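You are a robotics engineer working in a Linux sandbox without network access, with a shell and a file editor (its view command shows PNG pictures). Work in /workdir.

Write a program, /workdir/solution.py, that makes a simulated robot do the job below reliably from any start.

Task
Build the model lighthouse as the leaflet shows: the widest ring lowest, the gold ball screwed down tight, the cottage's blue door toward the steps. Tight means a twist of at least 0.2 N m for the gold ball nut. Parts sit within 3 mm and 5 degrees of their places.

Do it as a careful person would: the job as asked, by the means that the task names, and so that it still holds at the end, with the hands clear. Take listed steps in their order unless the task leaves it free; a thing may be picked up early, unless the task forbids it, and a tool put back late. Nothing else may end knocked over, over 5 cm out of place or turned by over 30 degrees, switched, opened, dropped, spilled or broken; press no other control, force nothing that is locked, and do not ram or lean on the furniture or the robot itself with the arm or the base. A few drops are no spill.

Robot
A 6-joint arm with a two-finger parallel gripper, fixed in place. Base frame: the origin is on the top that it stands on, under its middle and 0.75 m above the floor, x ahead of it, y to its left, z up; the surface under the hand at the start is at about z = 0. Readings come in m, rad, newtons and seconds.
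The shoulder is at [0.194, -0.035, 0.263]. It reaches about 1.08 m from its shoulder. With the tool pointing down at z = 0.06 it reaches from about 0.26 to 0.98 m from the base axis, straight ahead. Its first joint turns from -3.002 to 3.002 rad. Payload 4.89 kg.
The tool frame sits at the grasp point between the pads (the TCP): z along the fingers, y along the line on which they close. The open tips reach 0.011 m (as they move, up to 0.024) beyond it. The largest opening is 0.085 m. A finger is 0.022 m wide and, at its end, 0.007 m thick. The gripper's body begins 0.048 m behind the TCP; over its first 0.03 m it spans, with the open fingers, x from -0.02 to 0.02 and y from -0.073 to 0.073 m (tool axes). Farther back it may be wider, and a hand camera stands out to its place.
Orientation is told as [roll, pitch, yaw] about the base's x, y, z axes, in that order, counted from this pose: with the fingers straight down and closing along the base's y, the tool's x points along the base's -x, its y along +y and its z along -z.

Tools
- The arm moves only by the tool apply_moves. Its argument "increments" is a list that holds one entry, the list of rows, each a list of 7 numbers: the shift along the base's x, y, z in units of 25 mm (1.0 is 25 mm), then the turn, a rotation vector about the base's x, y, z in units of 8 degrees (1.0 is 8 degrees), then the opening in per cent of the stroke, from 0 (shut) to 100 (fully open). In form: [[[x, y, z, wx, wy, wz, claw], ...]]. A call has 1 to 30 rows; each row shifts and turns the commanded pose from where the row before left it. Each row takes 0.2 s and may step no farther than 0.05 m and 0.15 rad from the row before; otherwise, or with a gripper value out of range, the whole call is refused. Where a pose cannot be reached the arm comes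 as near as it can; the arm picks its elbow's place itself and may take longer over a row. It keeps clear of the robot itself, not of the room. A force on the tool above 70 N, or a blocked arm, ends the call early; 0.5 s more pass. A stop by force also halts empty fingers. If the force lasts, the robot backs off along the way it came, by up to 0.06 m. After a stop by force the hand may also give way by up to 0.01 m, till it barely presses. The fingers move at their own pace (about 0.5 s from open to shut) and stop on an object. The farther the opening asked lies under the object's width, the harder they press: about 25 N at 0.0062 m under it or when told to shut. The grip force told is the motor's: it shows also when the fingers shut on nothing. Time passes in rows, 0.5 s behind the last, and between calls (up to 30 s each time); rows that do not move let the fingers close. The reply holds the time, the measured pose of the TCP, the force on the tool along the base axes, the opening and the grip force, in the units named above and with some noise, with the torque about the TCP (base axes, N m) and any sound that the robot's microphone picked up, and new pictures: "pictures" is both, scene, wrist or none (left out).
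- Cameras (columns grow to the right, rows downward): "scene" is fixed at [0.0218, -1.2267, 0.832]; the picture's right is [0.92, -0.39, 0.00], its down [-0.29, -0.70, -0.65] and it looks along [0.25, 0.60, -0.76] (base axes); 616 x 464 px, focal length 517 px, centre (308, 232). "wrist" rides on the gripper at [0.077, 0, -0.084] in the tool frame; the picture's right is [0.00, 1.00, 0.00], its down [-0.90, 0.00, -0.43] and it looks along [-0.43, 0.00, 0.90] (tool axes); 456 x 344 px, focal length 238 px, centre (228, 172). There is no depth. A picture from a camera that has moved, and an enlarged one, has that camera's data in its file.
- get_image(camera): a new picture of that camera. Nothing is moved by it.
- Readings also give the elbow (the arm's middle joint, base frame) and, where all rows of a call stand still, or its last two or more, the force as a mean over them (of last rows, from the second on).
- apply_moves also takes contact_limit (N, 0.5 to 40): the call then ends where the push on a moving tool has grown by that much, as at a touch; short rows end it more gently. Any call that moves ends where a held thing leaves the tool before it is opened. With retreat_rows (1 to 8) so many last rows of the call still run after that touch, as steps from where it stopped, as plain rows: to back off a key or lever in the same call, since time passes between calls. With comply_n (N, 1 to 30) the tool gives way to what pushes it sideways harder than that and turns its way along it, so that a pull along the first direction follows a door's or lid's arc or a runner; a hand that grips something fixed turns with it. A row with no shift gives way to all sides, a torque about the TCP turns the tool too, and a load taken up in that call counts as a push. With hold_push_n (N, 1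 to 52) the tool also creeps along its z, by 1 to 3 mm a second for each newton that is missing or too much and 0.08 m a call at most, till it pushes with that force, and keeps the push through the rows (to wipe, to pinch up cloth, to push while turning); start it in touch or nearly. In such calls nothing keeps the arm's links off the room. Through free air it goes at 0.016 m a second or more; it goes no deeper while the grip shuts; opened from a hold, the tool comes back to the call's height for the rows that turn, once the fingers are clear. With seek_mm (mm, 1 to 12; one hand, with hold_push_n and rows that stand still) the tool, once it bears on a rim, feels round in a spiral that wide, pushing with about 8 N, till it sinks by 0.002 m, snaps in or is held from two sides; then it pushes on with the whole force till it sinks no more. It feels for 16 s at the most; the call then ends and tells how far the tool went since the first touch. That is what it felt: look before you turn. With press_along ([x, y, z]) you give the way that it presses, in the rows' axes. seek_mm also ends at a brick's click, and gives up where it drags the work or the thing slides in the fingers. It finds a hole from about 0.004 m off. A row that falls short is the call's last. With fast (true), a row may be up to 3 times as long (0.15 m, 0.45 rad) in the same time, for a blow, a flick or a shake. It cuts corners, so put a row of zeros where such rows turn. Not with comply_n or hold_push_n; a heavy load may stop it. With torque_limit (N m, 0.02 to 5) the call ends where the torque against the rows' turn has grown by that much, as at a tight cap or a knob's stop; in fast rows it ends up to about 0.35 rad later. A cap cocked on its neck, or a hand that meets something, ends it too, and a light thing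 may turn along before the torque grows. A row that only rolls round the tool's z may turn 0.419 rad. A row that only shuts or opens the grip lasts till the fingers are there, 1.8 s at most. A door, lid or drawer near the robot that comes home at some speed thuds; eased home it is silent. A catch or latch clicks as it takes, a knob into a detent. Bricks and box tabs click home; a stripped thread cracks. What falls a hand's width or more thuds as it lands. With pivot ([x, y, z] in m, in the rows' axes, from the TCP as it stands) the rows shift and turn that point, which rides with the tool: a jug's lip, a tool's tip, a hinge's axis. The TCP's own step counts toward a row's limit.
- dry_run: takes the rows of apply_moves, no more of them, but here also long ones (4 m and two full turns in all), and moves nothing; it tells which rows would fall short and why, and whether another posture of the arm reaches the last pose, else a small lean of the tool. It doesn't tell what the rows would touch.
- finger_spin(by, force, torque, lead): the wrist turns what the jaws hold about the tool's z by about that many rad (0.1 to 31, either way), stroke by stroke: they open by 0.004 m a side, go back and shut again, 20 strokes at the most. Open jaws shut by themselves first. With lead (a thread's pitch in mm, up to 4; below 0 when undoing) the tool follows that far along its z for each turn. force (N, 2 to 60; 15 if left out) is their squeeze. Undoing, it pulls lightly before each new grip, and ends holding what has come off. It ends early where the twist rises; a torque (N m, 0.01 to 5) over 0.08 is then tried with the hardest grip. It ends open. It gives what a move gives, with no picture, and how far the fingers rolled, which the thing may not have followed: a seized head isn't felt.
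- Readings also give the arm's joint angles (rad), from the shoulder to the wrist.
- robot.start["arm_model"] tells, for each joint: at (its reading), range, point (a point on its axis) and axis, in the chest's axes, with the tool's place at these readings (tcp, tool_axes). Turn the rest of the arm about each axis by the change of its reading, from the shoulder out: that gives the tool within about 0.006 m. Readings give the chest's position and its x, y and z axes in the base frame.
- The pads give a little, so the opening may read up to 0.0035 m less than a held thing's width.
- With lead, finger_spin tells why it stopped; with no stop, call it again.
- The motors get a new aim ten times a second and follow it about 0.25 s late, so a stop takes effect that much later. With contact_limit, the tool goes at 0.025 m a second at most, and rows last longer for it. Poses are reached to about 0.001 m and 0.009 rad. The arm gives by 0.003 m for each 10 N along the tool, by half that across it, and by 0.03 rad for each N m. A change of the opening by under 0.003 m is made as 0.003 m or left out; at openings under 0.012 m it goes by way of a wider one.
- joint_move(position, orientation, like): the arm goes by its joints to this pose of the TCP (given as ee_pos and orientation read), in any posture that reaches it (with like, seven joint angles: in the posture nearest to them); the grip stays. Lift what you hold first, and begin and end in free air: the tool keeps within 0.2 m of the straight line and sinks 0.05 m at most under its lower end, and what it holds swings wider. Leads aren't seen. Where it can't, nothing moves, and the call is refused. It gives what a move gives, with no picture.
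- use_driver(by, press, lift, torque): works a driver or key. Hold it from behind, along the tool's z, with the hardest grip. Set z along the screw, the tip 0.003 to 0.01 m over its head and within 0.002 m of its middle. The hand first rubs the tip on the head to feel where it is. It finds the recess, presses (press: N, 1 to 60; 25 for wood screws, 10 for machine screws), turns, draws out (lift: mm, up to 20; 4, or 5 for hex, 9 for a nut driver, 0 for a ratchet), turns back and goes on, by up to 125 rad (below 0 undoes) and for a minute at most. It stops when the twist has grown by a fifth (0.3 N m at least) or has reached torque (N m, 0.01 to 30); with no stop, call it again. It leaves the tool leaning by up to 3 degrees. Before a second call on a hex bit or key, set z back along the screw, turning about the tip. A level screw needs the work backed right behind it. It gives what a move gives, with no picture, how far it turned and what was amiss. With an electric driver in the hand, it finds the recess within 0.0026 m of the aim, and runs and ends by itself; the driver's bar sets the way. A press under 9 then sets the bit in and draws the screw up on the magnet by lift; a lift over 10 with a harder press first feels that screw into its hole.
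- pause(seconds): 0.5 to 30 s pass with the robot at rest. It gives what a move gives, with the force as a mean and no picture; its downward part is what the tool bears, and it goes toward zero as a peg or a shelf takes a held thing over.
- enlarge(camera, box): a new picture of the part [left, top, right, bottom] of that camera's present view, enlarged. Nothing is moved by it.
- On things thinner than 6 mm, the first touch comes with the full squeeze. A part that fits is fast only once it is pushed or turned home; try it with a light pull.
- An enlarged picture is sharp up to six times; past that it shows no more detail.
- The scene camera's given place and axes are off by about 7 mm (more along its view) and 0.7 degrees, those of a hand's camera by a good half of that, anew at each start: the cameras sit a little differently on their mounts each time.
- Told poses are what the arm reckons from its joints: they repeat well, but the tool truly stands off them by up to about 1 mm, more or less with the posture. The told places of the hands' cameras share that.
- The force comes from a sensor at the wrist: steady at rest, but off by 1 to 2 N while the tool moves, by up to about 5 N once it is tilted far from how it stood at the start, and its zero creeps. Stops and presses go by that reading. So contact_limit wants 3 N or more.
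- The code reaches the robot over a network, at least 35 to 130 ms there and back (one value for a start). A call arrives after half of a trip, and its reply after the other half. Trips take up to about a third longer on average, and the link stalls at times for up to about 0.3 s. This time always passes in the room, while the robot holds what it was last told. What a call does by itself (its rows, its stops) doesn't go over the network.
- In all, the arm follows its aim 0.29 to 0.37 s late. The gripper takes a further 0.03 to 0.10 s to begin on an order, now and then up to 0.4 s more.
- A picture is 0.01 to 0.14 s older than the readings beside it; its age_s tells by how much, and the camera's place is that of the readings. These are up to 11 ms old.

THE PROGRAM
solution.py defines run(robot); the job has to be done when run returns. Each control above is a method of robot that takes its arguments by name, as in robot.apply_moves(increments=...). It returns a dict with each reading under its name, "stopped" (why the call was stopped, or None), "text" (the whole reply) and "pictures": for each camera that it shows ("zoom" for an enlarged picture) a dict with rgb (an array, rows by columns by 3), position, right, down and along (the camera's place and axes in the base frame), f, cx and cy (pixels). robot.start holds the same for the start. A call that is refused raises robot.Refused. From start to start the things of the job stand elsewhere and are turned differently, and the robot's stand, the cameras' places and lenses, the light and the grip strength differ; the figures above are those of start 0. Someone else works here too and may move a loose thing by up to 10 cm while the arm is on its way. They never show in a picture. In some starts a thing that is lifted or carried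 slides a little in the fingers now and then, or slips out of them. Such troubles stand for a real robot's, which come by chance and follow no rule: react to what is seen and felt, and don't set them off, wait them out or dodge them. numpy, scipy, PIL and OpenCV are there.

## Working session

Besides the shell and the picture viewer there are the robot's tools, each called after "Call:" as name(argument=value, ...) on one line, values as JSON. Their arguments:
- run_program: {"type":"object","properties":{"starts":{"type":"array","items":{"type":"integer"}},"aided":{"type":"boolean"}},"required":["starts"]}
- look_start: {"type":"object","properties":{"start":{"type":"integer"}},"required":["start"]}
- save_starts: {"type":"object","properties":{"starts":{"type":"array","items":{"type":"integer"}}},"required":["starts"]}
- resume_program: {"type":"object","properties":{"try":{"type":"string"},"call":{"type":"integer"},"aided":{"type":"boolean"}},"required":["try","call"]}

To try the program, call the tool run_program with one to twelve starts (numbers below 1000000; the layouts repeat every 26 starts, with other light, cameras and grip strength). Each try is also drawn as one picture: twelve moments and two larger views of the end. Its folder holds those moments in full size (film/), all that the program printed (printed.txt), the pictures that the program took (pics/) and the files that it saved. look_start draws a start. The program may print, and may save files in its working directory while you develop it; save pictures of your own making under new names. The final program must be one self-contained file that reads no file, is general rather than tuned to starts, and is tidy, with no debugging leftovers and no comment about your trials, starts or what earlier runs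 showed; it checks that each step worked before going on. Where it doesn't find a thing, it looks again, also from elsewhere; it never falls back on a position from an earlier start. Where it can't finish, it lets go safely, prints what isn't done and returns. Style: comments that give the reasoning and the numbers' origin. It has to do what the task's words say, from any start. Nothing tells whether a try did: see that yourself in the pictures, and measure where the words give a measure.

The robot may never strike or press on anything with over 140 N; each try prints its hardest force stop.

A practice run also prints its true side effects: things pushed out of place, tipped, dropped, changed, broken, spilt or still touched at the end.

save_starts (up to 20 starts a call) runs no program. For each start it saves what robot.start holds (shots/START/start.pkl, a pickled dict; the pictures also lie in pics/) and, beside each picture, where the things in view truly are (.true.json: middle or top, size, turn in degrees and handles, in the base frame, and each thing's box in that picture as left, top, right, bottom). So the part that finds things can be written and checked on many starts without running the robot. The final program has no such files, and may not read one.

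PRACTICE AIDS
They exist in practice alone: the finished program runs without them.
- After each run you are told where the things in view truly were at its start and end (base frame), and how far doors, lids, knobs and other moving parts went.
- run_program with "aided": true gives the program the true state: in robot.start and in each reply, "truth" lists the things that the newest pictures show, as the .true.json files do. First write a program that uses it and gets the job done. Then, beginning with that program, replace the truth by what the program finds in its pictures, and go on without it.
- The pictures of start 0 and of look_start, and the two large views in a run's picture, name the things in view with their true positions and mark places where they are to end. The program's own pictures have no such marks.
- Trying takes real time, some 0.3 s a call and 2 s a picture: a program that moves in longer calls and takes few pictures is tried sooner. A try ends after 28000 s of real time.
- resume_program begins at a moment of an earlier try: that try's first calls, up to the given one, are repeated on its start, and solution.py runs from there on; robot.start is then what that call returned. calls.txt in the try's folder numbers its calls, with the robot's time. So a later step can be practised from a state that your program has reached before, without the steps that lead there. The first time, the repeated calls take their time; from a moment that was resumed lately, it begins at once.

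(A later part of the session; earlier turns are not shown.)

```bash
cd /workdir && cat src/c_models.py src/g_plan.py
```

```text
# ----------------------------------------------------------------------------
# The hand and the kit. Sizes are in mm, measured from close pictures; a part's
# origin is the middle of its underside.
# ----------------------------------------------------------------------------

STROKE = 0.085
CAMERA_AT = np.array([0.077, 0.0, -0.084])
CAMERA_AXES = np.array([[0, 1, 0], unit([-0.90, 0, -0.43]), unit([-0.43, 0, 0.90])]).T
DOWNWARD = np.diag([-1.0, 1.0, -1.0])       # the tool's axes at orientation [0, 0, 0]
PAD_HALF_WIDTH, PAD_LENGTH = 11 * MM, 37.5 * MM


def fingertip(opening):
    """How far the tips reach beyond the TCP: they swing on 57 mm links, 11.5 mm out when open."""
    return np.sqrt(0.057 ** 2 - (opening / 2 - 5.2 * MM) ** 2) - 31.6 * MM


def pointing(azimuth, lean=0.0):
    """The tool's axes with its camera looking toward `azimuth`. Leaning lowers the camera."""
    return turn(azimuth * UP) @ turn(-lean * EY) @ DOWNWARD


class Hand:
    """The gripper and its camera at one opening, in the tool's frame."""

    def __init__(self, opening):
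        y, tip = opening / 2 / MM, fingertip(opening) / MM
        fingers, body = [], []
        for s in (-1, 1):
            pad = (s * y, s * (y + 6.5))
            fingers += [box((-11, 11), pad, (tip - 37.5, tip - 2.5)) + box((-8.5, 8.5), pad, (tip,)),
                        box((-7.5, 7.5), (s * y, s * (y + 13)), (tip - 40, tip - 6))]
            body += [box((-19.5, 19.5), (s * (y + 3), s * (y + 19)), (tip - 37,))
                     + box((-13.5, 13.5), (s * (y + 31),), (tip - 45, tip - 57))
                     + box((-19.5, 19.5), (s * 12, s * 68), (-72, -90))]
        body += [box((-20, 20), (-22, 22), (-48,)) + box((-30, 30), (-41, 41), (-82, -98)),
                 [r * level(a) + z * UP for a in np.arange(12) * np.pi / 6 for r, z in ((39, -92), (46, -200))],
                 box((-54, -31), (-17, 17), (-119, -81)),
                 [(x, s, z) for s in (-13, 13) for x, z in ((69, -90), (87, -81), (97, -104), (76, -114))],
                 [(x, s, z) for s in (-7, 7) for x, z in ((35, -112), (70, -98), (76, -112), (37, -126))]]
        blocks = [Block(corners) for corners in fingers + body]
        self.hulls = [block.hull() for block in blocks]
        # Points 5 mm apart cannot straddle the 8 mm rod. The body keeps 3 mm more room than the fingers.
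        skins = [block.skin(5 * MM) for block in blocks]
        points = np.vstack(skins)
        spare = np.repeat([0] * len(fingers) + [3 * MM] * len(body), [len(skin) for skin in skins])
        keep = np.unique(np.round(points / (5 * MM)), axis=0, return_index=True)[1]
        keep = keep[np.min([hull.distance(points[keep]) for hull in self.hulls], axis=0) > -MM]
        corners = np.vstack([block.corners for block in blocks])
        corner_spare = np.repeat([0] * len(fingers) + [3 * MM] * len(body), [len(b.corners) for b in blocks])
        self.fine = np.c_[np.vstack([points[keep], corners]), np.r_[spare[keep], corner_spare]]
        # For a quick first sifting: the corners, and the middle plane that the rod would cross.
        middle = keep[(np.abs(points[keep, 1]) < 2.5 * MM) & (points[keep, 2] > -0.125)]
        self.rough = np.c_[np.vstack([points[middle], corners]), np.r_[spare[middle], corner_spare]]


@functools.lru_cache(None)
def _hand(millimetres):
    return Hand(millimetres * MM)


def hand(opening):
    return _hand(int(round(min(opening, STROKE) / MM)))


HAND_CORNERS = np.array([(*p, 1) for p in hand(STROKE).rough[ConvexHull(hand(STROKE).rough[:, :3]).vertices, :3]])


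class Grip:
    """Where the tool stands in a part's frame, the part's width there, and how poor the hold is."""

    def __init__(self, tool, width, flaw):
        self.tool, self.width, self.flaw = tool, width, flaw


def side_grips(width, band, azimuths=(0,), leans=(0, 15, 25, 35, 42, 50, 65, 90, 115, 135), aslant=0.5):
    """Grips across a part, whose sides can be held between the two heights of `band` (mm).

    The pads meet the part along an upright line; the more of it they cover (up to 14 mm), and
    the nearer it runs to their middle, the firmer the hold. `aslant` is the flaw of a radian of lean."""
    low, high = np.array(band) * MM
    line = np.linspace(low, high, 40)
    wanted = min(14 * MM, high - low)
    tip, grips = fingertip(width * MM), []
    for lean in np.unique(np.r_[leans, np.negative(leans)]) * DEG:
        rot = pointing(0, lean)
        for across, height in itertools.product((0, -5 * MM, 5 * MM), np.arange(low - 6 * MM, high + 4 * MM, 2 * MM)):
            tool = pose(rot, height * UP - rot @ [across, 0, tip - 9 * MM * np.sin(lean) ** 2])
            x, _, z = apply(inverse(tool), line[:, None] * UP).T
            covered = (high - low) * np.mean((np.abs(x) < PAD_HALF_WIDTH - MM) & (z < tip - 0.5 * MM))
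            if covered > 0.5 * wanted:
                flaw = 3 * max(1 - covered / wanted, 0) + 60 * abs(across) + aslant * abs(lean)
                grips += [Grip(pose(turn(a * DEG * UP)) @ tool, width * MM, flaw) for a in azimuths]
    return grips


def chimney_grips(roof):
    """Grips by the chimney, with the tips 1 mm clear of the roof. They keep the arm higher than any other."""
    tips = np.vstack([hand(opening).fine[:, :3] for opening in (8 * MM, 20 * MM)])
    return [Grip(grip.tool, grip.width, grip.flaw + 1) for grip in side_grips(8, (23, 33), (0, 90), (0, 15, 20, 25, 35))
            if roof.hull().distance(apply(grip.tool, tips)).min() > MM]


def end_grips(height):
    """The grip by both ends, which only serves to move a lying part out of a corner."""
    rot = np.c_[EY, UP, EX]
    return [Grip(pose(rot, height * MM / 2 * UP - (fingertip(height * MM) - 6 * MM) * EX), height * MM, 3.0)]


class Kind:
    """One piece of the kit.

    seat: where it belongs in the rock's frame (mm). alike: turns that leave it as it was.
    rests: the directions (own frame) that can point down when it lies on the table, upright first.
    sure: the share of its edges that a true match shows at the least; less on dark, clear or shiny things.
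    square: whether it has to be held straight from above while it is fitted."""

    def __init__(self, name, shape, colour, seat=(0, 0, 0), grips=(), alike=None, rests=(-UP,), sure=0.58,
                 square=False):
        self.name, self.shape, self.colour, self.sure = name, shape, colour, sure
        self.seat = pose(None, np.array(seat) * MM)
        self.grips = sorted(grips, key=lambda grip: grip.flaw)
        self.fitting_grips = [grip for grip in self.grips if not square or grip.tool[2, 2] < -0.999]
        self.alike = np.array(ALL_ROUND if alike is None else alike)
        self.round = len(self.alike) >= len(ALL_ROUND)
        self.rests = unit(rests)
        self.height = self.shape.outer[:, 2].max()

    def resting(self, rot, spot, floor=0.0):
        """The pose, turned so, with its middle over the spot and its lowest point on the floor."""
        at = np.r_[spot[:2], 0] - rot @ self.shape.middle
        at[2] = floor - (self.shape.outer @ rot[2]).min()
        return pose(rot, at)

    def __str__(self):
        return self.name


def middle_of(kind, where):
    return apply(where, kind.shape.middle)


def tilt_of(kind, where):
    """How far the part is from standing upright."""
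    return float(np.arccos(min((where @ kind.alike)[:, 2, 2].max(), 1)))


ALL_ROUND = [pose(turn(a * UP)) for a in np.arange(24) * 15 * DEG]
HALF_ROUND = ALL_ROUND[::12]
BORE = 4.5
ROCK_TOP, ROD_TOP, RING_HEIGHT = 24, 223, 26
DECK = ROCK_TOP + 5 * RING_HEIGHT           # where the gallery stands
PLINTH_AT = (95, -0.6)


def ring_kind(k, name, colour):
    """The tower tapers by 2.3 mm in radius from ring to ring."""
    foot, top = 30.05 - 2.3 * k, 27.45 - 2.3 * k
    shape = Shape(Lathe([(BORE, 0), (foot - 0.7, 0), (foot, 0.8), (top, RING_HEIGHT), (BORE, RING_HEIGHT)]))
    return Kind(name, shape, colour, (0, 0, ROCK_TOP + k * RING_HEIGHT), side_grips(2 * foot - 1, (2, 25)),
                rests=[-UP, (1, 0, 0.1), UP])


def cottage_shape():
    walls = [box((-26, 26), (15, 19), (0, 30)), box((-26, 26), (-19, -15), (0, 30)),
             box((22, 26), (-19, 19), (0, 30)), box((-26, -22), (-19, 19), (0, 30))]
    edges = [side for x, y in ((26, 19), (22, 15)) for z in (0, 30)
             for side in loop([(x, y, z), (-x, y, z), (-x, -y, z), (x, -y, z)])]
    edges += [((x, y, 0), (x, y, 30)) for x in (-26, 26) for y in (-19, 19)]
    return Shape(*[Block(wall, shown=lambda a, b: False) for wall in walls], Lines(edges))


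def either_way_up(height):
    return ALL_ROUND + [pose(turn(np.pi * EY), height * MM * UP) @ spin for spin in ALL_ROUND]


RINGS = [ring_kind(k, name + " ring", name.split()[1]) for k, name in enumerate(
    ["widest white", "wide red", "middle white", "narrow red", "narrowest white"])]
COTTAGE = Kind("cottage", cottage_shape(), "white", (*PLINTH_AT, ROCK_TOP),
               side_grips(38, (2, 29), (0, 180)) + side_grips(52, (2, 29), (90, 270)),
               ALL_ROUND[:1], [-UP, EY, -EY, EX, -EX, UP])
GABLED = Block(box((-29, 29), (-22, 22), (6, 11)) + box((-29, 29), (0,), (25,)))
COTTAGE_ROOF = Kind("cottage roof",
                    Shape(GABLED, Block(box((-4, 4), (-4, 4), (20, 33))), Block(box((-21, 21), (-14, 14), (0, 6.5)))),
                    "brick", (*PLINTH_AT, ROCK_TOP + 24),
                    side_grips(58, (7, 20), (90,)) + side_grips(44, (6, 11), leans=(0, 15, 25, 65, 90)) + chimney_grips(GABLED),
                    HALF_ROUND, [-UP, EX, (0, 0.77, 0.63)], sure=0.5)
GALLERY = Kind("gallery",
               Shape(Lathe([(BORE, 0), (27.5, 0), (28.5, 1.2), (28.5, 4.1), (15.2, 4.1), (13.65, 8), (BORE, 8)]),
                     Lathe([(26.7, 13.8), (28.5, 13.8), (28.5, 15.2), (26.7, 15.2)])),
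               "dark", (0, 0, DECK), side_grips(57, (2, 15), aslant=2), rests=[-UP, EX, UP], sure=0.38)
LENS = Kind("lens", Shape(Lathe([(BORE, 0), (9.4, 0), (10.2, 2), (10.2, 22), (9.4, 24), (BORE, 24)], step=1.2 * MM)),
            "yellow", (0, 0, DECK + 9), side_grips(20.4, (2, 23)) + end_grips(24),
            either_way_up(24), [-UP, EX], sure=0.5)
GLASS = Kind("lantern glass", Shape(Lathe([(16, 0), (18.9, 0), (18.9, 3), (18.9, 29), (18.9, 32), (16, 32)])),
             "glass", (0, 0, DECK + 5), side_grips(37.8, (2, 31)), either_way_up(32), [-UP, EX], sure=0.42)
# Held aslant by its low rim, the round roof would roll in the fingers as it meets the rod.
ROUND_ROOF = Kind("round roof", Shape(Lathe([(BORE, 0), (23.3, 0), (24, 0.8), (24, 7.8), (9.35, 21), (BORE, 21)])),
                  "red", (0, 0, DECK + 36.7), side_grips(48, (2, 7.5)), rests=[-UP, (0.67, 0, 0.74), UP], square=True)
# The wrist can only screw the nut if it turns about the nut's axis.
NUT = Kind("gold ball nut",
           Shape(Lathe([(0, 20), (4, 12), (4, 0), (9, 0), (9, 2.7), (11.2, 3.5), (13, 7.9), (13, 14.5),
                        (11.3, 18.2), (7.7, 21.1), (0, 23)], crease=55 * DEG, step=1.2 * MM)),
           "gold", (0, 0, DECK + 57.7), side_grips(26, (7, 15.5)) + end_grips(23),
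           rests=[(np.sin(a), 0, -np.cos(a)) for a in np.array([0, 60, 87, 116, 148]) * DEG],
           sure=0.45, square=True)

# The leaflet's steps 2 to 13; step 1 is the rock, which stands ready.
PARTS = [COTTAGE, COTTAGE_ROOF, *RINGS, GALLERY, LENS, GLASS, ROUND_ROOF, NUT]

# The rock's origin is under its rod, with x toward the plinth and the steps on the -y side.
ROCK_BODY = Block([(x, y, ROCK_TOP) for x, y in [
    (-52, 7.5), (-13, 46.3), (20, 49), (88, 42.8), (138.8, 12.5), (143.8, -11.3), (117.8, -53.8), (60.6, -78),
    (32.5, -80.6), (-32, -58.4), (-51, -14.4)]] + [(x, y, 0) for x, y in [
        (-66, 4), (-64, -17), (-41, -62), (34, -89), (100, -66), (131, -56), (154.5, -7), (147, 19), (92, 50),
        (24, 56.6), (-15, 53.5), (-27, 49)]], step=5 * MM)
PLINTH = Block([(PLINTH_AT[0] + x, PLINTH_AT[1] + y, z) for x, y, z in
                box((-20.4, 20.4), (-13.4, 13.4), (31,)) + box((-21.6, 21.6), (-14.6, 14.6), (ROCK_TOP, 29.3))],
               step=1.5 * MM)
STEPS = Block(box((82.7, 106.7), (-80.4, -60), (23.7,)) + box((82.7, 106.7), (-93, -60), (0, 8)),
              shown=lambda a, b: False)
TOP_STEP = Lines(loop([(82.7, -70, 23.7), (82.7, -80.4, 23.7), (106.7, -80.4, 23.7), (106.7, -61, 23.7)])[:3])


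def rod_from(height):
    """The rod above that height: M8, with a chamfered end 6 mm across."""
    return Lathe([(0, height), (4, height), (4, ROD_TOP - 2.7), (3.03, ROD_TOP), (0, ROD_TOP)],
                 crease=60 * DEG, step=1.5 * MM if height > DECK else 4 * MM, floor=False)


ROCK = Kind("rock", Shape(ROCK_BODY, PLINTH, STEPS, TOP_STEP, rod_from(ROCK_TOP), grain=6 * MM), "grey",
            alike=ALL_ROUND[:1])
ROCK_MARKS = Shape(PLINTH, TOP_STEP, rod_from(ROCK_TOP), grain=6 * MM)     # its crisp features
ROCK_BASE, PLINTH_ALONE = Shape(ROCK_BODY, grain=20 * MM), Shape(PLINTH)
ROD_END = Shape(rod_from(ROD_TOP - 25))
ROCK_HULLS = [ROCK_BODY.hull(), PLINTH.hull(), STEPS.hull(), Shape(rod_from(ROCK_TOP)).hull]

BOARD_TOP = 8 * MM
BOARD = Kind("board", Shape(Block(box((-130, 130), (-90, 90), (0, 8)), 6 * MM, lambda a, b: min(a[2], b[2]) > 7),
                            grain=20 * MM), "board", alike=HALF_ROUND)


def beyond_board(board, points):
    return (np.abs(apply(inverse(board), points)) - BOARD.shape.outer.max(0))[:, :2].max(1)


# The leaflet's origin is the middle of its lower edge; it leans away along x.
LEAFLET_BODY = Block([(x, y, z) for y in (-210, 210) for x, z in ((0, 0), (0, 3), (191, 266), (195, 266), (195, 0))],
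                     8 * MM, lambda a, b: all(p[0] < 192 and p[2] > 1 for p in (a, b)))
LEAFLET = Kind("leaflet", Shape(LEAFLET_BODY, grain=40 * MM), "print", alike=ALL_ROUND[:1])


# ----------------------------------------------------------------------------
# Choosing a grip that suits both the place where a part lies and where it goes
# ----------------------------------------------------------------------------

LIFT = 0.045        # over the tallest part (33 mm) and a board
OVERHEAD = 0.03     # a part is carried in this far above what guides it
BACK_OFF = 0.05
# Poses are good to about 1 mm, so a grip should have that much room. Failing that the fingers may
# seem to graze something by as much, as they only get there slowly and stop at a touch.
ROOMY, GRAZING = 0.9 * MM, -MM


def entry_of(kind):
    """How far above its seat a part first meets what guides it: the plinth, the walls or the rod."""
    return {COTTAGE: 7 * MM, COTTAGE_ROOF: 6 * MM}.get(kind, ROD_TOP * MM - kind.seat[2, 3])


def sliding_from(kind):
    """Below this height over its seat a part has nothing more to catch on, being past the rod's
    shoulder, 14 mm under its end, by more than the arm gives. The wide glass is not guided by the rod."""
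    return 0 if kind is GLASS else max(entry_of(kind) - 20 * MM, -6 * MM)


def leeway_of(kind):
    """A part that seems to stand less than this above its seat is down.

    It is half the height at which it can be caught on the plinth, the walls or the rod's end.
    What is well down the rod falls the rest of the way."""
    return (3 if kind in (COTTAGE, COTTAGE_ROOF, NUT) else 7) * MM


def discomfort(joints):
    """Prefers a bent elbow, and a wrist that is neither folded nor near the end of its roll."""
    elbow, twist, roll = joints[..., 2], joints[..., 4], np.abs(joints[..., 5])
    return (3 * np.maximum(0.6 - elbow, 0) + 0.3 * np.abs(twist - np.pi / 2)
            + 0.15 * roll + 1.5 * np.maximum(roll - 2.4, 0))


class Stance:
    """A tool pose at which the fingers shut or open, and the opening that there is room for."""

    def __init__(self, cost, tool=None, opening=None):
        self.cost, self.tool, self.opening = cost, tool, opening


def best_stance(world, tools, width, rise, hulls, needed, limit=np.inf, leaving=False):
    """The best of these tool poses, each with the upright way of height `rise` above it and the `needed` room."""
    best = Stance(limit)
    tools = tools[tools[:, 2, 2] < 0.1]
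    above = tools.copy()
    above[:, 2, 3] += rise
    joints, joints_above = joints_for(tools), joints_for(above)
    usable = world.allows(tools) & world.allows(above) & (np.abs(joints - joints_above).max(1) < 1.5)
    backed = tools @ pose(None, -BACK_OFF * leaving * UP)
    usable &= joints_for(backed)[:, 2] > 0
    tools, backed, costs = tools[usable], backed[usable], np.maximum(discomfort(joints), discomfort(joints_above))[usable]
    if not len(tools) or costs.min() >= limit:
        return best

    def tightness(room):
        """Up to 4 mm, more room is better."""
        return np.where(room < needed, np.inf, 0.12 * np.maximum(4 - room / MM, 0) ** 2)

    least = costs + tightness(world.rough_room(tools, width, hulls))
    for k in np.argsort(least):
        if least[k] >= best.cost:
            break
        way = [shifted(tools[k], h * UP) for h in np.r_[0, np.arange(15 * MM, rise, 0.04), rise]] + [backed[k]] * leaving
        shut = world.room(tools[k], width, hulls)
        for play, price in ((6 * MM, 0), (2.5 * MM, 0.8)):
            room = shut
            for tool in way:
                if costs[k] + price + tightness(room) < best.cost:
                    room = min(room, world.room(tool, width + 2 * play, hulls))
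            if costs[k] + price + tightness(room) < best.cost:
                best = Stance(costs[k] + price + float(tightness(room)), tools[k], width + 2 * play)
    return best


def plan_move(world, kind, goals, rise, grips, needed, skew):
    """The best (grip, stance for taking) by which the part can go to one of the goals, or None.

    With `skew` the hand stands turned by that much about the upright, and twists the part square as it shuts."""
    hulls, where = world.hulls(without=[kind]), world.loose[kind]
    sources = turned_about(where, middle_of(kind, where), skew * UP) @ kind.alike
    best, lowest = None, 9.0        # dearer than this, a move is too doubtful to try
    for grip in grips:
        if grip.flaw >= lowest:
            break
        # The fingers close nearly level, so that neither has to get under the part.
        takes, puts = (tools[np.abs(tools[:, 2, 1]) < slope] for tools, slope in
                       ((sources @ grip.tool, 0.55), (goals @ grip.tool, 0.1)))
        width = grip.width + 4 * PAD_HALF_WIDTH * abs(np.sin(skew))
        take = best_stance(world, takes, width, LIFT, hulls, needed, lowest - grip.flaw)
        if take.tool is not None and take.opening <= STROKE:
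            put = best_stance(world, puts, grip.width, rise, hulls, needed, lowest - grip.flaw - take.cost, True)
            if put.tool is not None:
                best, lowest = (grip, take), grip.flaw + take.cost + put.cost
    return best


def free_spots(world, kind, near):
    """Up to four bare places in easy reach, on the table or a board; roomy and near ones first."""
    spots = np.array([SHOULDER * [1, 1, 0] + r * level(a) for r in np.arange(0.42, 0.78, 0.02)
                      for a in np.arange(-np.pi, np.pi, 0.04)])
    usable, room = world.beyond_border(spots) < -0.04, np.full(len(spots), 0.14)
    for where in world.boards:
        outside = beyond_board(where, spots)
        spots[outside < 0, 2] = BOARD_TOP
        usable &= np.abs(outside) > kind.shape.radius + 0.01
    for hull in world.hulls(without=[BOARD, kind]):
        room = np.minimum(room, hull.distance(spots + 4 * MM * UP))
    usable &= room > kind.shape.radius + 0.03
    out = []
    for k in np.argsort(np.linalg.norm(spots - near, axis=1) - 6 * room):
        if usable[k] and all(np.linalg.norm(spots[k] - other) > 0.1 for other in out):
            out.append(spots[k])
    return out[:4]


def resting_poses(kind, rest, spot):
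    """All the ways in which the part can lie on that side at the spot."""
    spins = ALL_ROUND[:1] if kind.round and abs(rest[2]) > 0.99 else ALL_ROUND[::2]
    return np.array([kind.resting(spin[:3, :3] @ swing(rest, -UP), spot, spot[2]) @ alike
                     for spin in spins for alike in kind.alike])


def self_righting(kind, tip):
    """The directions (own frame) that may point down if the part is tipped so far and is to sink upright.

    It has to be 10 degrees short of its balance; then its middle would stand higher still 20 degrees on."""
    def down(side, tilt):
        return np.sin(tilt) * side - np.cos(tilt) * UP

    corners = kind.shape.outer - kind.shape.middle
    return [down(side, tip) for side in ((EX,) if kind.round else (EX, -EX, EY, -EY))
            if (corners @ down(side, tip + 20 * DEG)).max() > (corners @ down(side, tip)).max()]


def settled(kind, where):
    """Where a part comes to lie once it is let go. A tipped one sinks upright about its lowest point."""
    if tilt_of(kind, where) > 55 * DEG:
        return where
    corners = apply(where, kind.shape.outer)
    return turned_about(where, corners[corners[:, 2].argmin()], rotvec_of(swing(where[:3, 2] * where[2, 2], UP)))
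```

```bash
cd /workdir && cat src/i_eyes.py src/j_scout.py src/x_note.py src/y_dev.py src/y_hook.py
```

```text
# ----------------------------------------------------------------------------
# Getting about, and taking pictures with the hand's camera
# ----------------------------------------------------------------------------

def from_above(directions):
    return 2.5 * np.arccos(directions[:, 2])


def from_the_side(earlier, elevation=42 * DEG, azimuth=None):
    """Prefers slanting views, from that azimuth if given, and 50 degrees or more from the earlier ones."""
    def cost(directions):
        out = 4 * np.abs(np.arcsin(directions[:, 2]) - elevation)
        if azimuth is not None:
            out += 3 * np.abs(wrap(np.arctan2(directions[:, 1], directions[:, 0]) - azimuth))
        for other in earlier:
            out += 6 * np.maximum(50 * DEG - np.arccos(np.clip(directions @ other, -1, 1)), 0)
        return out
    return cost


def from_direction(direction):
    return lambda directions: -3 * directions @ direction


# Where in the picture a thing may be put: clear of the fingers, which fill its lower corners.
ANYWHERE = unit([(0, -0.42, 1), (-0.6, -0.35, 1), (0.6, -0.35, 1), (0, -0.15, 1), (-0.3, -0.4, 1), (0.3, -0.4, 1)])
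CENTRAL = unit([(0, -0.25, 1), (-0.25, -0.25, 1), (0.25, -0.25, 1)])


class Eyes:
    def __init__(self, arm, world):
        self.arm, self.world, self.mount = arm, world, Mount()
        lens = arm.robot.start["pictures"]["wrist"]
        self.f, self.half = lens["f"], np.array([lens["cx"], lens["cy"]])

    def travel(self, goal):
        path = self.world.route(self.arm.aim, goal, self.arm.opening)
        stopped = "there is no clear way" if path is None else self.arm.follow(path)
        if stopped:
            self.world.failed.append(goal)
            raise Blocked(f"the arm did not arrive ({stopped})")

    def screens(self, tool, subjects):
        """All that may hide the subjects. Things are shrunk a little, as the subject may touch them."""
        out = [hull.at(tool).grown(0.7 * MM) for hull in hand(self.arm.opening).hulls[:-2]]
        out += [hull.grown(-MM) for hull in self.world.hulls(without=[BOARD, LEAFLET, *subjects])]
        if self.world.held and self.world.held[0] not in subjects:
            kind, inside = self.world.held
            out.append(kind.shape.hull.at(tool @ inside).grown(2 * MM))
        return out

    def whole(self, subjects=()):
        picture = self.arm.robot.get_image(camera="wrist")["pictures"]["wrist"]
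        return View(picture, self.mount, self.screens(self.arm.tool, subjects))

    def zoom(self, point, size, subjects):
        """An enlarged picture that takes in `size` metres round the point."""
        eye = self.arm.tool @ pose(CAMERA_AXES, CAMERA_AT) @ self.mount.pose()
        local = apply(inverse(eye), point)
        depth = max(local[2], 0.03)
        share = np.clip(0.5 * size * self.f * np.linalg.norm(local) / depth ** 2 / self.half[1], 1 / 6, 1)
        half = share * self.half
        middle = np.clip(self.half + self.f * local[:2] / depth, half, 2 * self.half - half)
        reply = self.arm.robot.enlarge(camera="wrist", box=[float(v) for v in np.r_[middle - half, middle + half]])
        return View(reply["pictures"]["zoom"], self.mount, self.screens(self.arm.tool, subjects))

    def best_stand(self, point, distance, size, subjects, prefer, rots, bearings):
        """The tool pose that puts the camera at that distance from the point, with a clear view of it."""
        now = self.arm.aim
        if rots is None:
            azimuths = heading(np.cross(now[:3, 1], UP)) + np.arange(12) * 30 * DEG
            rots = [pointing(a, lean * DEG) for a in azimuths for lean in (-20, 0, 20, 35, 50)]
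        tools = np.array([pose(rot, point - rot @ (CAMERA_AT + far * CAMERA_AXES @ bearing))
                          for rot in rots for bearing in bearings for far in (distance, 1.3 * distance)])
        eyes = tools[:, :3, 3] + tools[:, :3, :3] @ CAMERA_AT
        joints = joints_for(tools)
        cost = (prefer(unit(eyes - point)) + 0.5 * discomfort(joints) + np.tile([0, 0.7], len(tools) // 2)
                + 0.3 * np.abs(joints - joints_for(now)).max(1))
        cost[~self.world.allows(tools)] = np.inf
        hulls = self.world.hulls() + [STRAYS]
        probes = point + 0.3 * size * np.array([0 * UP, EX, -EX, EY, -EY])
        chosen = []
        for k in np.argsort(cost):
            if not cost[k] < min(chosen, default=[np.inf])[0]:
                break
            if self.world.room(tools[k], self.arm.opening, hulls, True) > 15 * MM:
                hidden = np.any([hull.cuts(probes, eyes[k]) for hull in self.screens(tools[k], subjects)], axis=0)
                chosen.append((cost[k] + 4 * hidden.mean(), k))
        if not chosen:
            raise Blocked("there is no place to look from")
        return tools[min(chosen)[1]]

    def stand_for(self, point, distance, size, subjects, prefer, rots=None, bearings=ANYWHERE):
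        for _ in range(2):
            with contextlib.suppress(Blocked):      # a pose that fails is on record, so the next one differs
                return self.travel(self.best_stand(point, distance, size, subjects, prefer, rots, bearings))
        self.travel(self.best_stand(point, 1.3 * distance, size, subjects, prefer, None, ANYWHERE))

    def look(self, point, size, subjects, prefer, distance=0.18, rots=None):
        self.stand_for(point, distance, size, subjects, prefer, rots)
        return self.zoom(point, size, subjects)



# ----------------------------------------------------------------------------
# Keeping the world's record true
# ----------------------------------------------------------------------------

class Scout:
    # High places to look from: how far beyond the table's middle, seen from the robot, and facing where
    # (degrees). On this line the air is free. The second round is for when the first has missed something.
    ROUNDS = [[(-0.2, 90), (0.08, 90), (0.08, -90), (-0.2, -90)],
              [(-0.25, -45), (-0.25, 45), (-0.06, 130), (-0.06, 0), (0.12, 0), (-0.06, -130)]]
    ROCK_SURE = 0.28    # where it stands the rock shows 0.35 of its edges or more, elsewhere seldom 0.25

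    def __init__(self, eyes):
        self.eyes, self.arm, self.world = eyes, eyes.arm, eyes.world
        scene = View(self.arm.robot.start["pictures"]["scene"], Mount())
        self.middle = scene.on_level(scene.centre, 0)       # the fixed camera is aimed at the work
        self.grey = None            # the camera's colour cast
        self.last_seen = {}         # kind -> spot
        self.evidence = {}          # kind -> the score that put it on record
        self.ruled_out = []         # (kind, spot) that a closer look has not borne out

    def survey(self):
        """Find the rock, the two boards and the leaflet, first from high up and then more exactly."""
        world, views = self.world, []
        for stations in self.ROUNDS:
            views += self.overview(stations)
            rock, leaflet = (sign.find(views, self.middle, 1) for sign in (ROCK_SIGN, LEAFLET_SIGN))
            boards = BOARD_SIGN.find(views, self.middle, 2)
            if rock and leaflet and len(boards) == 2:
                break
        if not (rock and leaflet):
            raise Mishap("the rock or the leaflet is not to be seen")
        world.rock, world.leaflet, world.boards = rock[0], leaflet[0], boards
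        world.draw_border()
        for tries_left in (2, 1, 0):
            if self.calibrate():
                break
            if not tries_left:
                raise Mishap("the rock's plinth and rod cannot be made out")
            self.eyes.mount.error = np.zeros(6)
            self.find_rock_again()
        world.leaflet = LEAFLET_SIGN.refit(world.leaflet, views).pose
        world.boards = [BOARD_SIGN.refit(where, views).pose for where in boards]
        world.draw_border()

    def overview(self, stations):
        out, views = unit((self.middle - SHOULDER) * [1, 1, 0]), []
        for beyond, facing in stations:
            rot = pointing(heading(out) + facing * DEG)
            with contextlib.suppress(Blocked):
                tool = pose(rot, self.middle + beyond * out + 0.5 * UP - rot @ CAMERA_AT)
                self.eyes.travel(self.world.raised(tool, 0.4))
                views.append(self.eyes.whole([ROCK, *self.world.built]))
        return views

    def look_at_rock(self, shape, size, distance, turned, lean):
        """A picture of that piece of the rock, with the hand turned and leaning by about so many degrees."""
        rock = self.world.rock
        rots = [pointing(heading(rock[:3, 3] - SHOULDER) + (turned + a) * DEG, (lean + b) * DEG)
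                for a in (0, -20, 20, -45, 45) for b in (0, -10, 10)]
        prefer = from_the_side([], (60 - lean) * DEG)
        return self.eyes.look(apply(rock, shape.middle), size, [ROCK], prefer, distance, rots)

    def calibrate(self):
        """Find the rock exactly, and how the hand's camera truly sits.

        The two can be told apart as the hand is turned all round, and looks from afar and from close by.
        Tells whether all the pictures agree; they do not if the rock was moved between them."""
        world, eyes = self.world, self.eyes
        whole, close = [], []
        for turned, lean in ((-120, 0), (0, -15), (120, 15)):
            whole.append(self.look_at_rock(ROCK_BASE, 0.24, 0.36, turned, lean))
            close.append(eyes.zoom(apply(world.rock, PLINTH_ALONE.middle), 0.08, [ROCK]))
        world.rock = fit(ROCK.shape, world.rock, whole, 12 * MM, ON_TABLE, 0.8 * MM, eyes.mount).pose
        close += [self.look_at_rock(shape, 0.075, 0.16, turned, lean) for shape, turned, lean in (
            (PLINTH_ALONE, 100, 10), (ROD_END, 60, 30), (PLINTH_ALONE, -20, 0), (ROD_END, -60, 30))]
        found = fit(ROCK_MARKS, world.rock, close, 2.5 * MM, ON_TABLE, mount=eyes.mount)
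        note("calibrated", found.score, found.weakest, mm(eyes.mount.error), mm(found.pose[:3, 3]), heading(found.pose[:3, 0]) / DEG)
        world.rock, self.grey = found.pose, grey_of(found.pose, whole)
        return found.weakest > self.ROCK_SURE

    def glance(self):
        """Take a wide picture, and put on record the parts in it that are not yet. Returns the view."""
        world, view = self.world, self.eyes.whole()
        rock = fit(ROCK.shape, world.rock, [view], 6 * MM, ON_TABLE, MM)
        if rock.seen > 0.2 and rock.score < self.ROCK_SURE:
            self.find_rock_again()
            raise Blocked("the rock has been moved")
        for spot in unexplained_spots(view, world, self.grey):
            kinds = [kind for kind in world.missing if not any(
                kind is other and np.linalg.norm(spot - there) < 0.02 for other, there in self.ruled_out)]
            if not kinds:
                continue
            close = self.eyes.zoom(spot, 0.11, PARTS)
            # Little evidence will do for a first record, as a closer look follows.
            fits = {kind: one for kind, one in identify(kinds, spot, close, world.floors(spot), self.grey)
                    if one.score > 0.7 * kind.sure}
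            news = [kind for kind in fits if kind not in world.loose or fits[kind].score > self.score_to_move(kind, spot)]
            note("  spot", mm(spot[:2]), [(str(k), round(one.score, 2), k in news) for k, one in fits.items()])
            if news:
                kind = max(news, key=lambda kind: fits[kind].score)
                world.loose[kind], self.evidence[kind] = fits[kind].pose, fits[kind].score
            else:
                self.ruled_out += [(kind, spot) for kind in kinds if kind not in fits]
        return view

    def score_to_move(self, kind, spot):
        """To move a record takes nearly the evidence that it was made on, and all of that
        to move it farther than someone else would move the part (10 cm)."""
        near = np.linalg.norm(self.world.loose[kind][:3, 3] - spot) < 0.14
        return max(kind.sure, self.evidence[kind] * (0.8 if near else 1))

    def search(self, wanted):
        """Look over the table, the likeliest places first, until the wanted parts are on record."""
        world = self.world
        steps = np.arange(-0.9, 0.9, 0.025)
        cells = apply(world.rock, box(steps, steps, (0.03,)))
        cells = cells[(world.beyond_border(cells) < 0.1) & (STAND.distance(cells) > 0.02)
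                      & (LEAFLET_BODY.hull().at(world.leaflet).distance(cells) > 0)]
        likely = [self.last_seen[kind] for kind in wanted if kind in self.last_seen]
        likely = likely or [where[:3, 3] for where in world.boards or [world.rock]]
        far = np.linalg.norm(cells[:, None, :2] - np.array(likely)[:, :2], axis=2).min(1)
        neighbours = np.linalg.norm(cells[:, None] - cells, axis=2) < 0.13
        for distance, prefer in ((0.3, from_above), (0.24, from_the_side([], 60 * DEG))):
            chance = np.exp(-far / 0.06)
            while chance.any():
                if all(kind in world.loose for kind in wanted):
                    return
                best = (neighbours @ chance * (chance > 0)).argmax()
                with contextlib.suppress(Blocked):
                    self.eyes.stand_for(cells[best], distance, 0.15, [], prefer, bearings=CENTRAL)
                    view = self.glance()
                    chance[covered(view, cells)] = 0
                chance[np.linalg.norm(cells - cells[best], axis=1) < 0.04] = 0
                note("  scan", mm(cells[best][:2]), int((chance > 0).sum()), len(world.loose))
            self.ruled_out = []
        missing = [str(kind) for kind in wanted if kind not in world.loose]
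        if missing:
            raise Lost("not to be found: " + ", ".join(missing))

    def inspect(self, kind):
        """Find a loose part's pose exactly, from above and from the side. Returns the fit and its views."""
        world, eyes = self.world, self.eyes
        size = 2 * kind.shape.radius + 0.03
        for _ in range(6):
            if kind not in world.loose:
                self.search([kind])
            spot = middle_of(kind, world.loose[kind])
            eyes.stand_for(spot, 0.19, size, [kind], from_above, bearings=CENTRAL)
            self.glance()
            if np.linalg.norm(middle_of(kind, world.loose[kind]) - spot) > 0.012:
                continue
            views = [eyes.zoom(spot, size, [kind])]
            for azimuth in self.telling_sides(kind, world.loose[kind]):
                earlier = [direction_of(view, spot) for view in views]
                views.append(eyes.look(spot, size, [kind], from_the_side(earlier, azimuth=azimuth)))
            found = best_fit([find_pose(kind, spot, views, 15 * MM, world.floors(spot), 8 if kind in (LENS, GLASS) else 5),
                              polish(kind, world.loose[kind], views, 3 * MM, world.floors(spot))])
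            if kind is NUT:
                found = find_collar(found.pose, views, world.floors(spot))
            note("inspect", kind, found.score, mm(middle_of(kind, found.pose)), "tilt", angle(found.pose[:3, 2], UP) / DEG, mm(found.shifts[0]))
            if max(found.score, self.evidence[kind]) > kind.sure + 0.1:
                self.last_seen[kind] = spot
            # Straight lines are common in a room, so the side of a lying part is the easiest to match by chance.
            if found.score > kind.sure + 0.07 * (abs(found.pose[2, 2]) < 0.5 and kind in RINGS):
                world.loose[kind] = door_first(found.pose, views) if kind is COTTAGE else squared_up(kind, found.pose)
                self.evidence[kind] = found.score
                return found, views
            self.ruled_out.append((kind, spot))
            del world.loose[kind]
        raise Lost(f"the {kind} cannot be made out")

    @staticmethod
    def telling_sides(kind, where):
        """The azimuths of the slanting views (None: any). The cottage's door is on one of its long sides."""
        if kind is COTTAGE:
            return [heading(side * where[:3, 1]) for side in (-1, 1)]
        return [None] * (2 if kind is NUT else 1)

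    def sight(self, kind, rot):
        """Look at what will guide the part, from each side and with the hand turned as it will be.

        That puts the rock on record as the arm reckons it there, and small errors of the camera's
        seat cancel against those in the held part's pose. Tells whether the guide was found."""
        guide, shape, size = {COTTAGE: (ROCK, PLINTH_ALONE, 0.08), COTTAGE_ROOF: (COTTAGE, COTTAGE.shape, 0.09)}.get(
            kind, (ROCK, ROD_END, 0.06))
        where = self.world.seat(guide)
        point = apply(where, shape.middle)
        views = [self.eyes.look(point, size, [guide], from_direction(side * rot[:, 1]), 0.16, [rot]) for side in (-1, 1)]
        # Aimed by the camera alone, a part comes down 0.6 mm short of the rod if the hand looks from above,
        # and 0.8 mm beyond it if the hand leans by 35 degrees.
        ahead = unit(np.cross(rot[:, 1], UP))
        allowance = (shape is ROD_END) * np.interp(np.arcsin(rot[:, 2] @ ahead) / DEG, [15, 35], [0.6, -0.8]) * MM
        for reach in (4 * MM, 12 * MM):
            found = fit(shape, where, views, reach, np.array([reach, reach, MM, 1e-4, 1e-4, 3 * DEG]))
            note("  sight", found.score, found.seen, mm(apply(found.pose, shape.middle) - point), gap(found.pose, where)[1] / DEG, mm(found.shifts[0]))
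            if found.score > 0.4:
                self.world.rock = shifted(found.pose @ inverse(guide.seat), allowance * ahead)
                self.world.rock[2, 3] = 0
                return True
        return False

    def find_rock_again(self):
        """Look for the rock from high up, near its old place as well as anywhere else, and then from all round."""
        world = self.world
        views = self.overview(self.ROUNDS[0])
        starts = [ROCK_SIGN.refit(world.rock, views).pose, *ROCK_SIGN.find(views, self.middle, 1)]
        world.rock = best_fit(fit(ROCK.shape, start, views, 5 * MM, ON_TABLE, MM) for start in starts).pose
        views = [self.look_at_rock(ROCK_BASE, 0.24, 0.36, turned, 0) for turned in (-120, 0, 120)]
        world.rock = fit(ROCK.shape, world.rock, views, 12 * MM, ON_TABLE, 0.8 * MM).pose
        world.draw_border()
        note("rock again", mm(world.rock[:3, 3]), heading(world.rock[:3, 0]) / DEG)

    def sits(self, kind):
        """Whether the part is on its seat, by two pictures from the side. If it is not, it goes on record as it lies."""
        world, seat = self.world, self.world.seat(kind)
        spot, size, views = middle_of(kind, seat), 2 * kind.shape.radius + 0.035, []
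        world.loose[kind] = seat
        for azimuth in (heading(-seat[:3, 1]) if kind is COTTAGE else None, None):
            earlier = [direction_of(view, spot) for view in views]
            # The gallery's railing can be seen through.
            views.append(self.eyes.look(spot, size, [kind, GALLERY], from_the_side(earlier, 35 * DEG, azimuth)))
        del world.loose[kind]
        maps = [EdgeMap(view, spot, MM) for view in views]
        drawn = slide(kind.shape, seat, maps, 12 * MM, MM, (0,))[1]
        starts = [seat] + [shifted(drawn, up * MM * UP) for up in (-2, 0, 2, 5, 8)]
        found = best_fit(fit(kind.shape, start, views, 2.5 * MM) for start in starts)
        if found.score < kind.sure:
            found = best_fit([found, find_pose(kind, spot, views, 18 * MM, world.floors(spot))])
        where = door_first(found.pose, views) if kind is COTTAGE else found.pose
        off, turned = middle_of(kind, where) - spot, min(gap(where @ alike, seat)[1] for alike in kind.alike)
        note("  seated", found.score, found.seen, mm(off), angle(where[:3, 2], UP) / DEG, turned / DEG)
        if found.score < 0.7 * kind.sure:
            return False
        # Every part is centred by its guide once it is down, and one that has caught stands high or askew.
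        # So height and lean tell; sideways the light rock may have been drawn along. A ball shows no lean.
        upright = kind is NUT or (tilt_of(kind, where) < 4 * DEG and turned < 12 * DEG)
        if upright and abs(off[2]) < 3 * MM and np.linalg.norm(off[:2]) < 12 * MM:
            world.rock = shifted(world.rock, off * [1, 1, 0])
            return True
        world.loose[kind], self.evidence[kind] = where, found.score
        return False


def door_first(where, views):
    """The cottage's pose, turned so that its door is at the foot of its -y side.

    Its walls look the same four ways round. Blue less red over their sum is about 0.75 on the door,
    and under 0 on white. Where no door shows, it is on a side that was not seen, and upright if anything."""
    patch = np.array(box(np.linspace(-2.5, 2.5, 4), (-19,), np.linspace(4, 12, 5))) * MM
    middle = COTTAGE.shape.middle

    def likelihood(way):
        points = apply(way, patch)
        seen = [view.colours(view.project(points)).mean(0) for view in views
                if direction_of(view, points[0]) @ -way[:3, 1] > 0.3 and not view.blocked(points).any()]
        note("    door", round(way[2, 2]), [round(float((b - r) / (b + r)), 2) for r, _, b in seen])
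        return max([(blue - red) / (blue + red) for red, _, blue in seen], default=0.3) + 0.05 * way[2, 2]

    return max((where @ turned_about(np.eye(4), middle, np.pi * axis) for axis in (0 * UP, EX, EY, UP)), key=likelihood)


def note(*words):
    with open("notes.txt", "a") as f:
        print(*[round(w, 2) if isinstance(w, float) else w for w in words], file=f)


def mm(v):
    return np.round(np.asarray(v) * 1e3, 1).tolist()


def describe(plan):
    g = plan[0]
    return "lean %d tip %s flaw %.2f cost %.2f open %.0f" % (round(np.arctan2(-g.tool[2, 0], -g.tool[2, 2]) / DEG), mm(apply(g.tool, [0, 0, fingertip(g.width)])), g.flaw, plan[1].cost, (plan[1].opening - g.width) / MM)


# ---- development hooks (not part of the final program) ----
import pickle, traceback, sys
NAMES={'widest white tower ring':RINGS[0],'wide red tower ring':RINGS[1],'middle white tower ring':RINGS[2],'narrow red tower ring':RINGS[3],'narrowest white tower ring':RINGS[4],'gallery':GALLERY,'yellow lens':LENS,'lantern glass':GLASS,'round red roof':ROUND_ROOF,'white cottage':COTTAGE,'cottage roof':COTTAGE_ROOF,'gold ball nut':NUT}
LOG=[]; CALLS=[]; TRUTH={}; JOB=[]
class Spy:
    def __init__(s,robot):
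        s.r=robot; s.start=robot.start; s.Refused=robot.Refused; s.n=0; s.see(robot.start)
    def see(s,r):
        for t in r.get('truth') or []:
            o=TRUTH.get(t['name']); k=NAMES.get(t['name'])
            if o and np.linalg.norm(np.subtract(o['centre'],t['centre']))>0.003 and not(k and JOB and (k in JOB[0].world.built or (JOB[0].world.held and JOB[0].world.held[0] is k))):
                note('   #%d TRUTH moved'%s.n,t['name'],o['centre'],'->',t['centre'],'yaw',o.get('yaw'),t.get('yaw'),'tilt',t.get('tilt'))
            TRUTH[t['name']]=t
    def __getattr__(s,name):
        def call(**kw):
            r=getattr(s.r,name)(**kw); s.see(r); s.n+=1
            CALLS.append((s.n,name,kw,{k:v for k,v in r.items() if k not in('pictures','truth')}))
            if r.get('stopped') and not any(w in r['stopped'] for w in('as much as was asked','sank','twist')): note('   #%d'%s.n,r['stopped'])
            if 'heard' in r['text']: note('   #%d'%s.n,[l for l in r['text'].split('\n') if 'heard' in l])
            for cam,p in (r.get('pictures') or {}).items():
                J=JOB[0]; W=J.world; f=sys._getframe(1); st=[]
                while f and len(st)<5: st.append(f.f_code.co_name); f=f.f_back
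                import cv2
                LOG.append(dict(n=s.n,cam=kw.get('camera'),zoom=cam=='zoom',stack=st,pic={**p,'rgb':cv2.imencode('.jpg',np.asarray(p['rgb']),[cv2.IMWRITE_JPEG_QUALITY,98,cv2.IMWRITE_JPEG_SAMPLING_FACTOR,cv2.IMWRITE_JPEG_SAMPLING_FACTOR_444])[1]},tool=J.arm.tool.copy(),opening=J.arm.opening,mount=J.eyes.mount.error.copy(),truth=r.get('truth'),
                    rock=W.rock,loose={k.name:v.copy() for k,v in W.loose.items()},built=[k.name for k in W.built],held=W.held and (W.held[0].name,W.held[1].copy()),boards=list(W.boards),leaflet=W.leaflet,kind=CUR[0]))
            return r
        return call
CUR=[None]
_insp=Scout.inspect
def insp(self,kind):
    out=_insp(self,kind); t=[TRUTH.get(n) for n,k in NAMES.items() if k is kind][0]
    if t: note('   vs truth',mm(middle_of(kind,self.world.loose[kind])-t['centre']),'tilt',t['tilt'])
    return out
Scout.inspect=insp
_add=Job.add
def add(self,kind):
    CUR[0]=kind.name; note('==',kind,'call',self.robot.n,'t',self.arm.reply['time']); return _add(self,kind)
Job.add=add
_run=run
def run(robot):
    spy=Spy(robot); init=Job.__init__
    def init2(self,r): JOB[:]=[self]; init(self,r)
    Job.__init__=init2
    try: _run(spy)
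    except Exception: print(traceback.format_exc())
    finally:
        Job.__init__=init
        pickle.dump(dict(log=LOG,calls=CALLS,start=robot.start),open('log.pkl','wb')); print('END call',spy.n,'t',JOB[0].arm.reply['time'])

import os
_START=int(os.getcwd().split('start')[-1]) if 'start' in os.getcwd() else -1
if _START in (184,186,190,193):
    _sight=Scout.sight; _rng=np.random.default_rng(_START)
    def sight2(self,kind,rot):
        ok=_sight(self,kind,rot)
        if kind not in RINGS:
            off=(3 if kind in (COTTAGE,COTTAGE_ROOF,GLASS) else 2.2)*MM*level(_rng.uniform(0,6.28)); note('HOOK miss',mm(off[:2])); self.world.rock=shifted(self.world.rock,off)
        return ok
    Scout.sight=sight2
```

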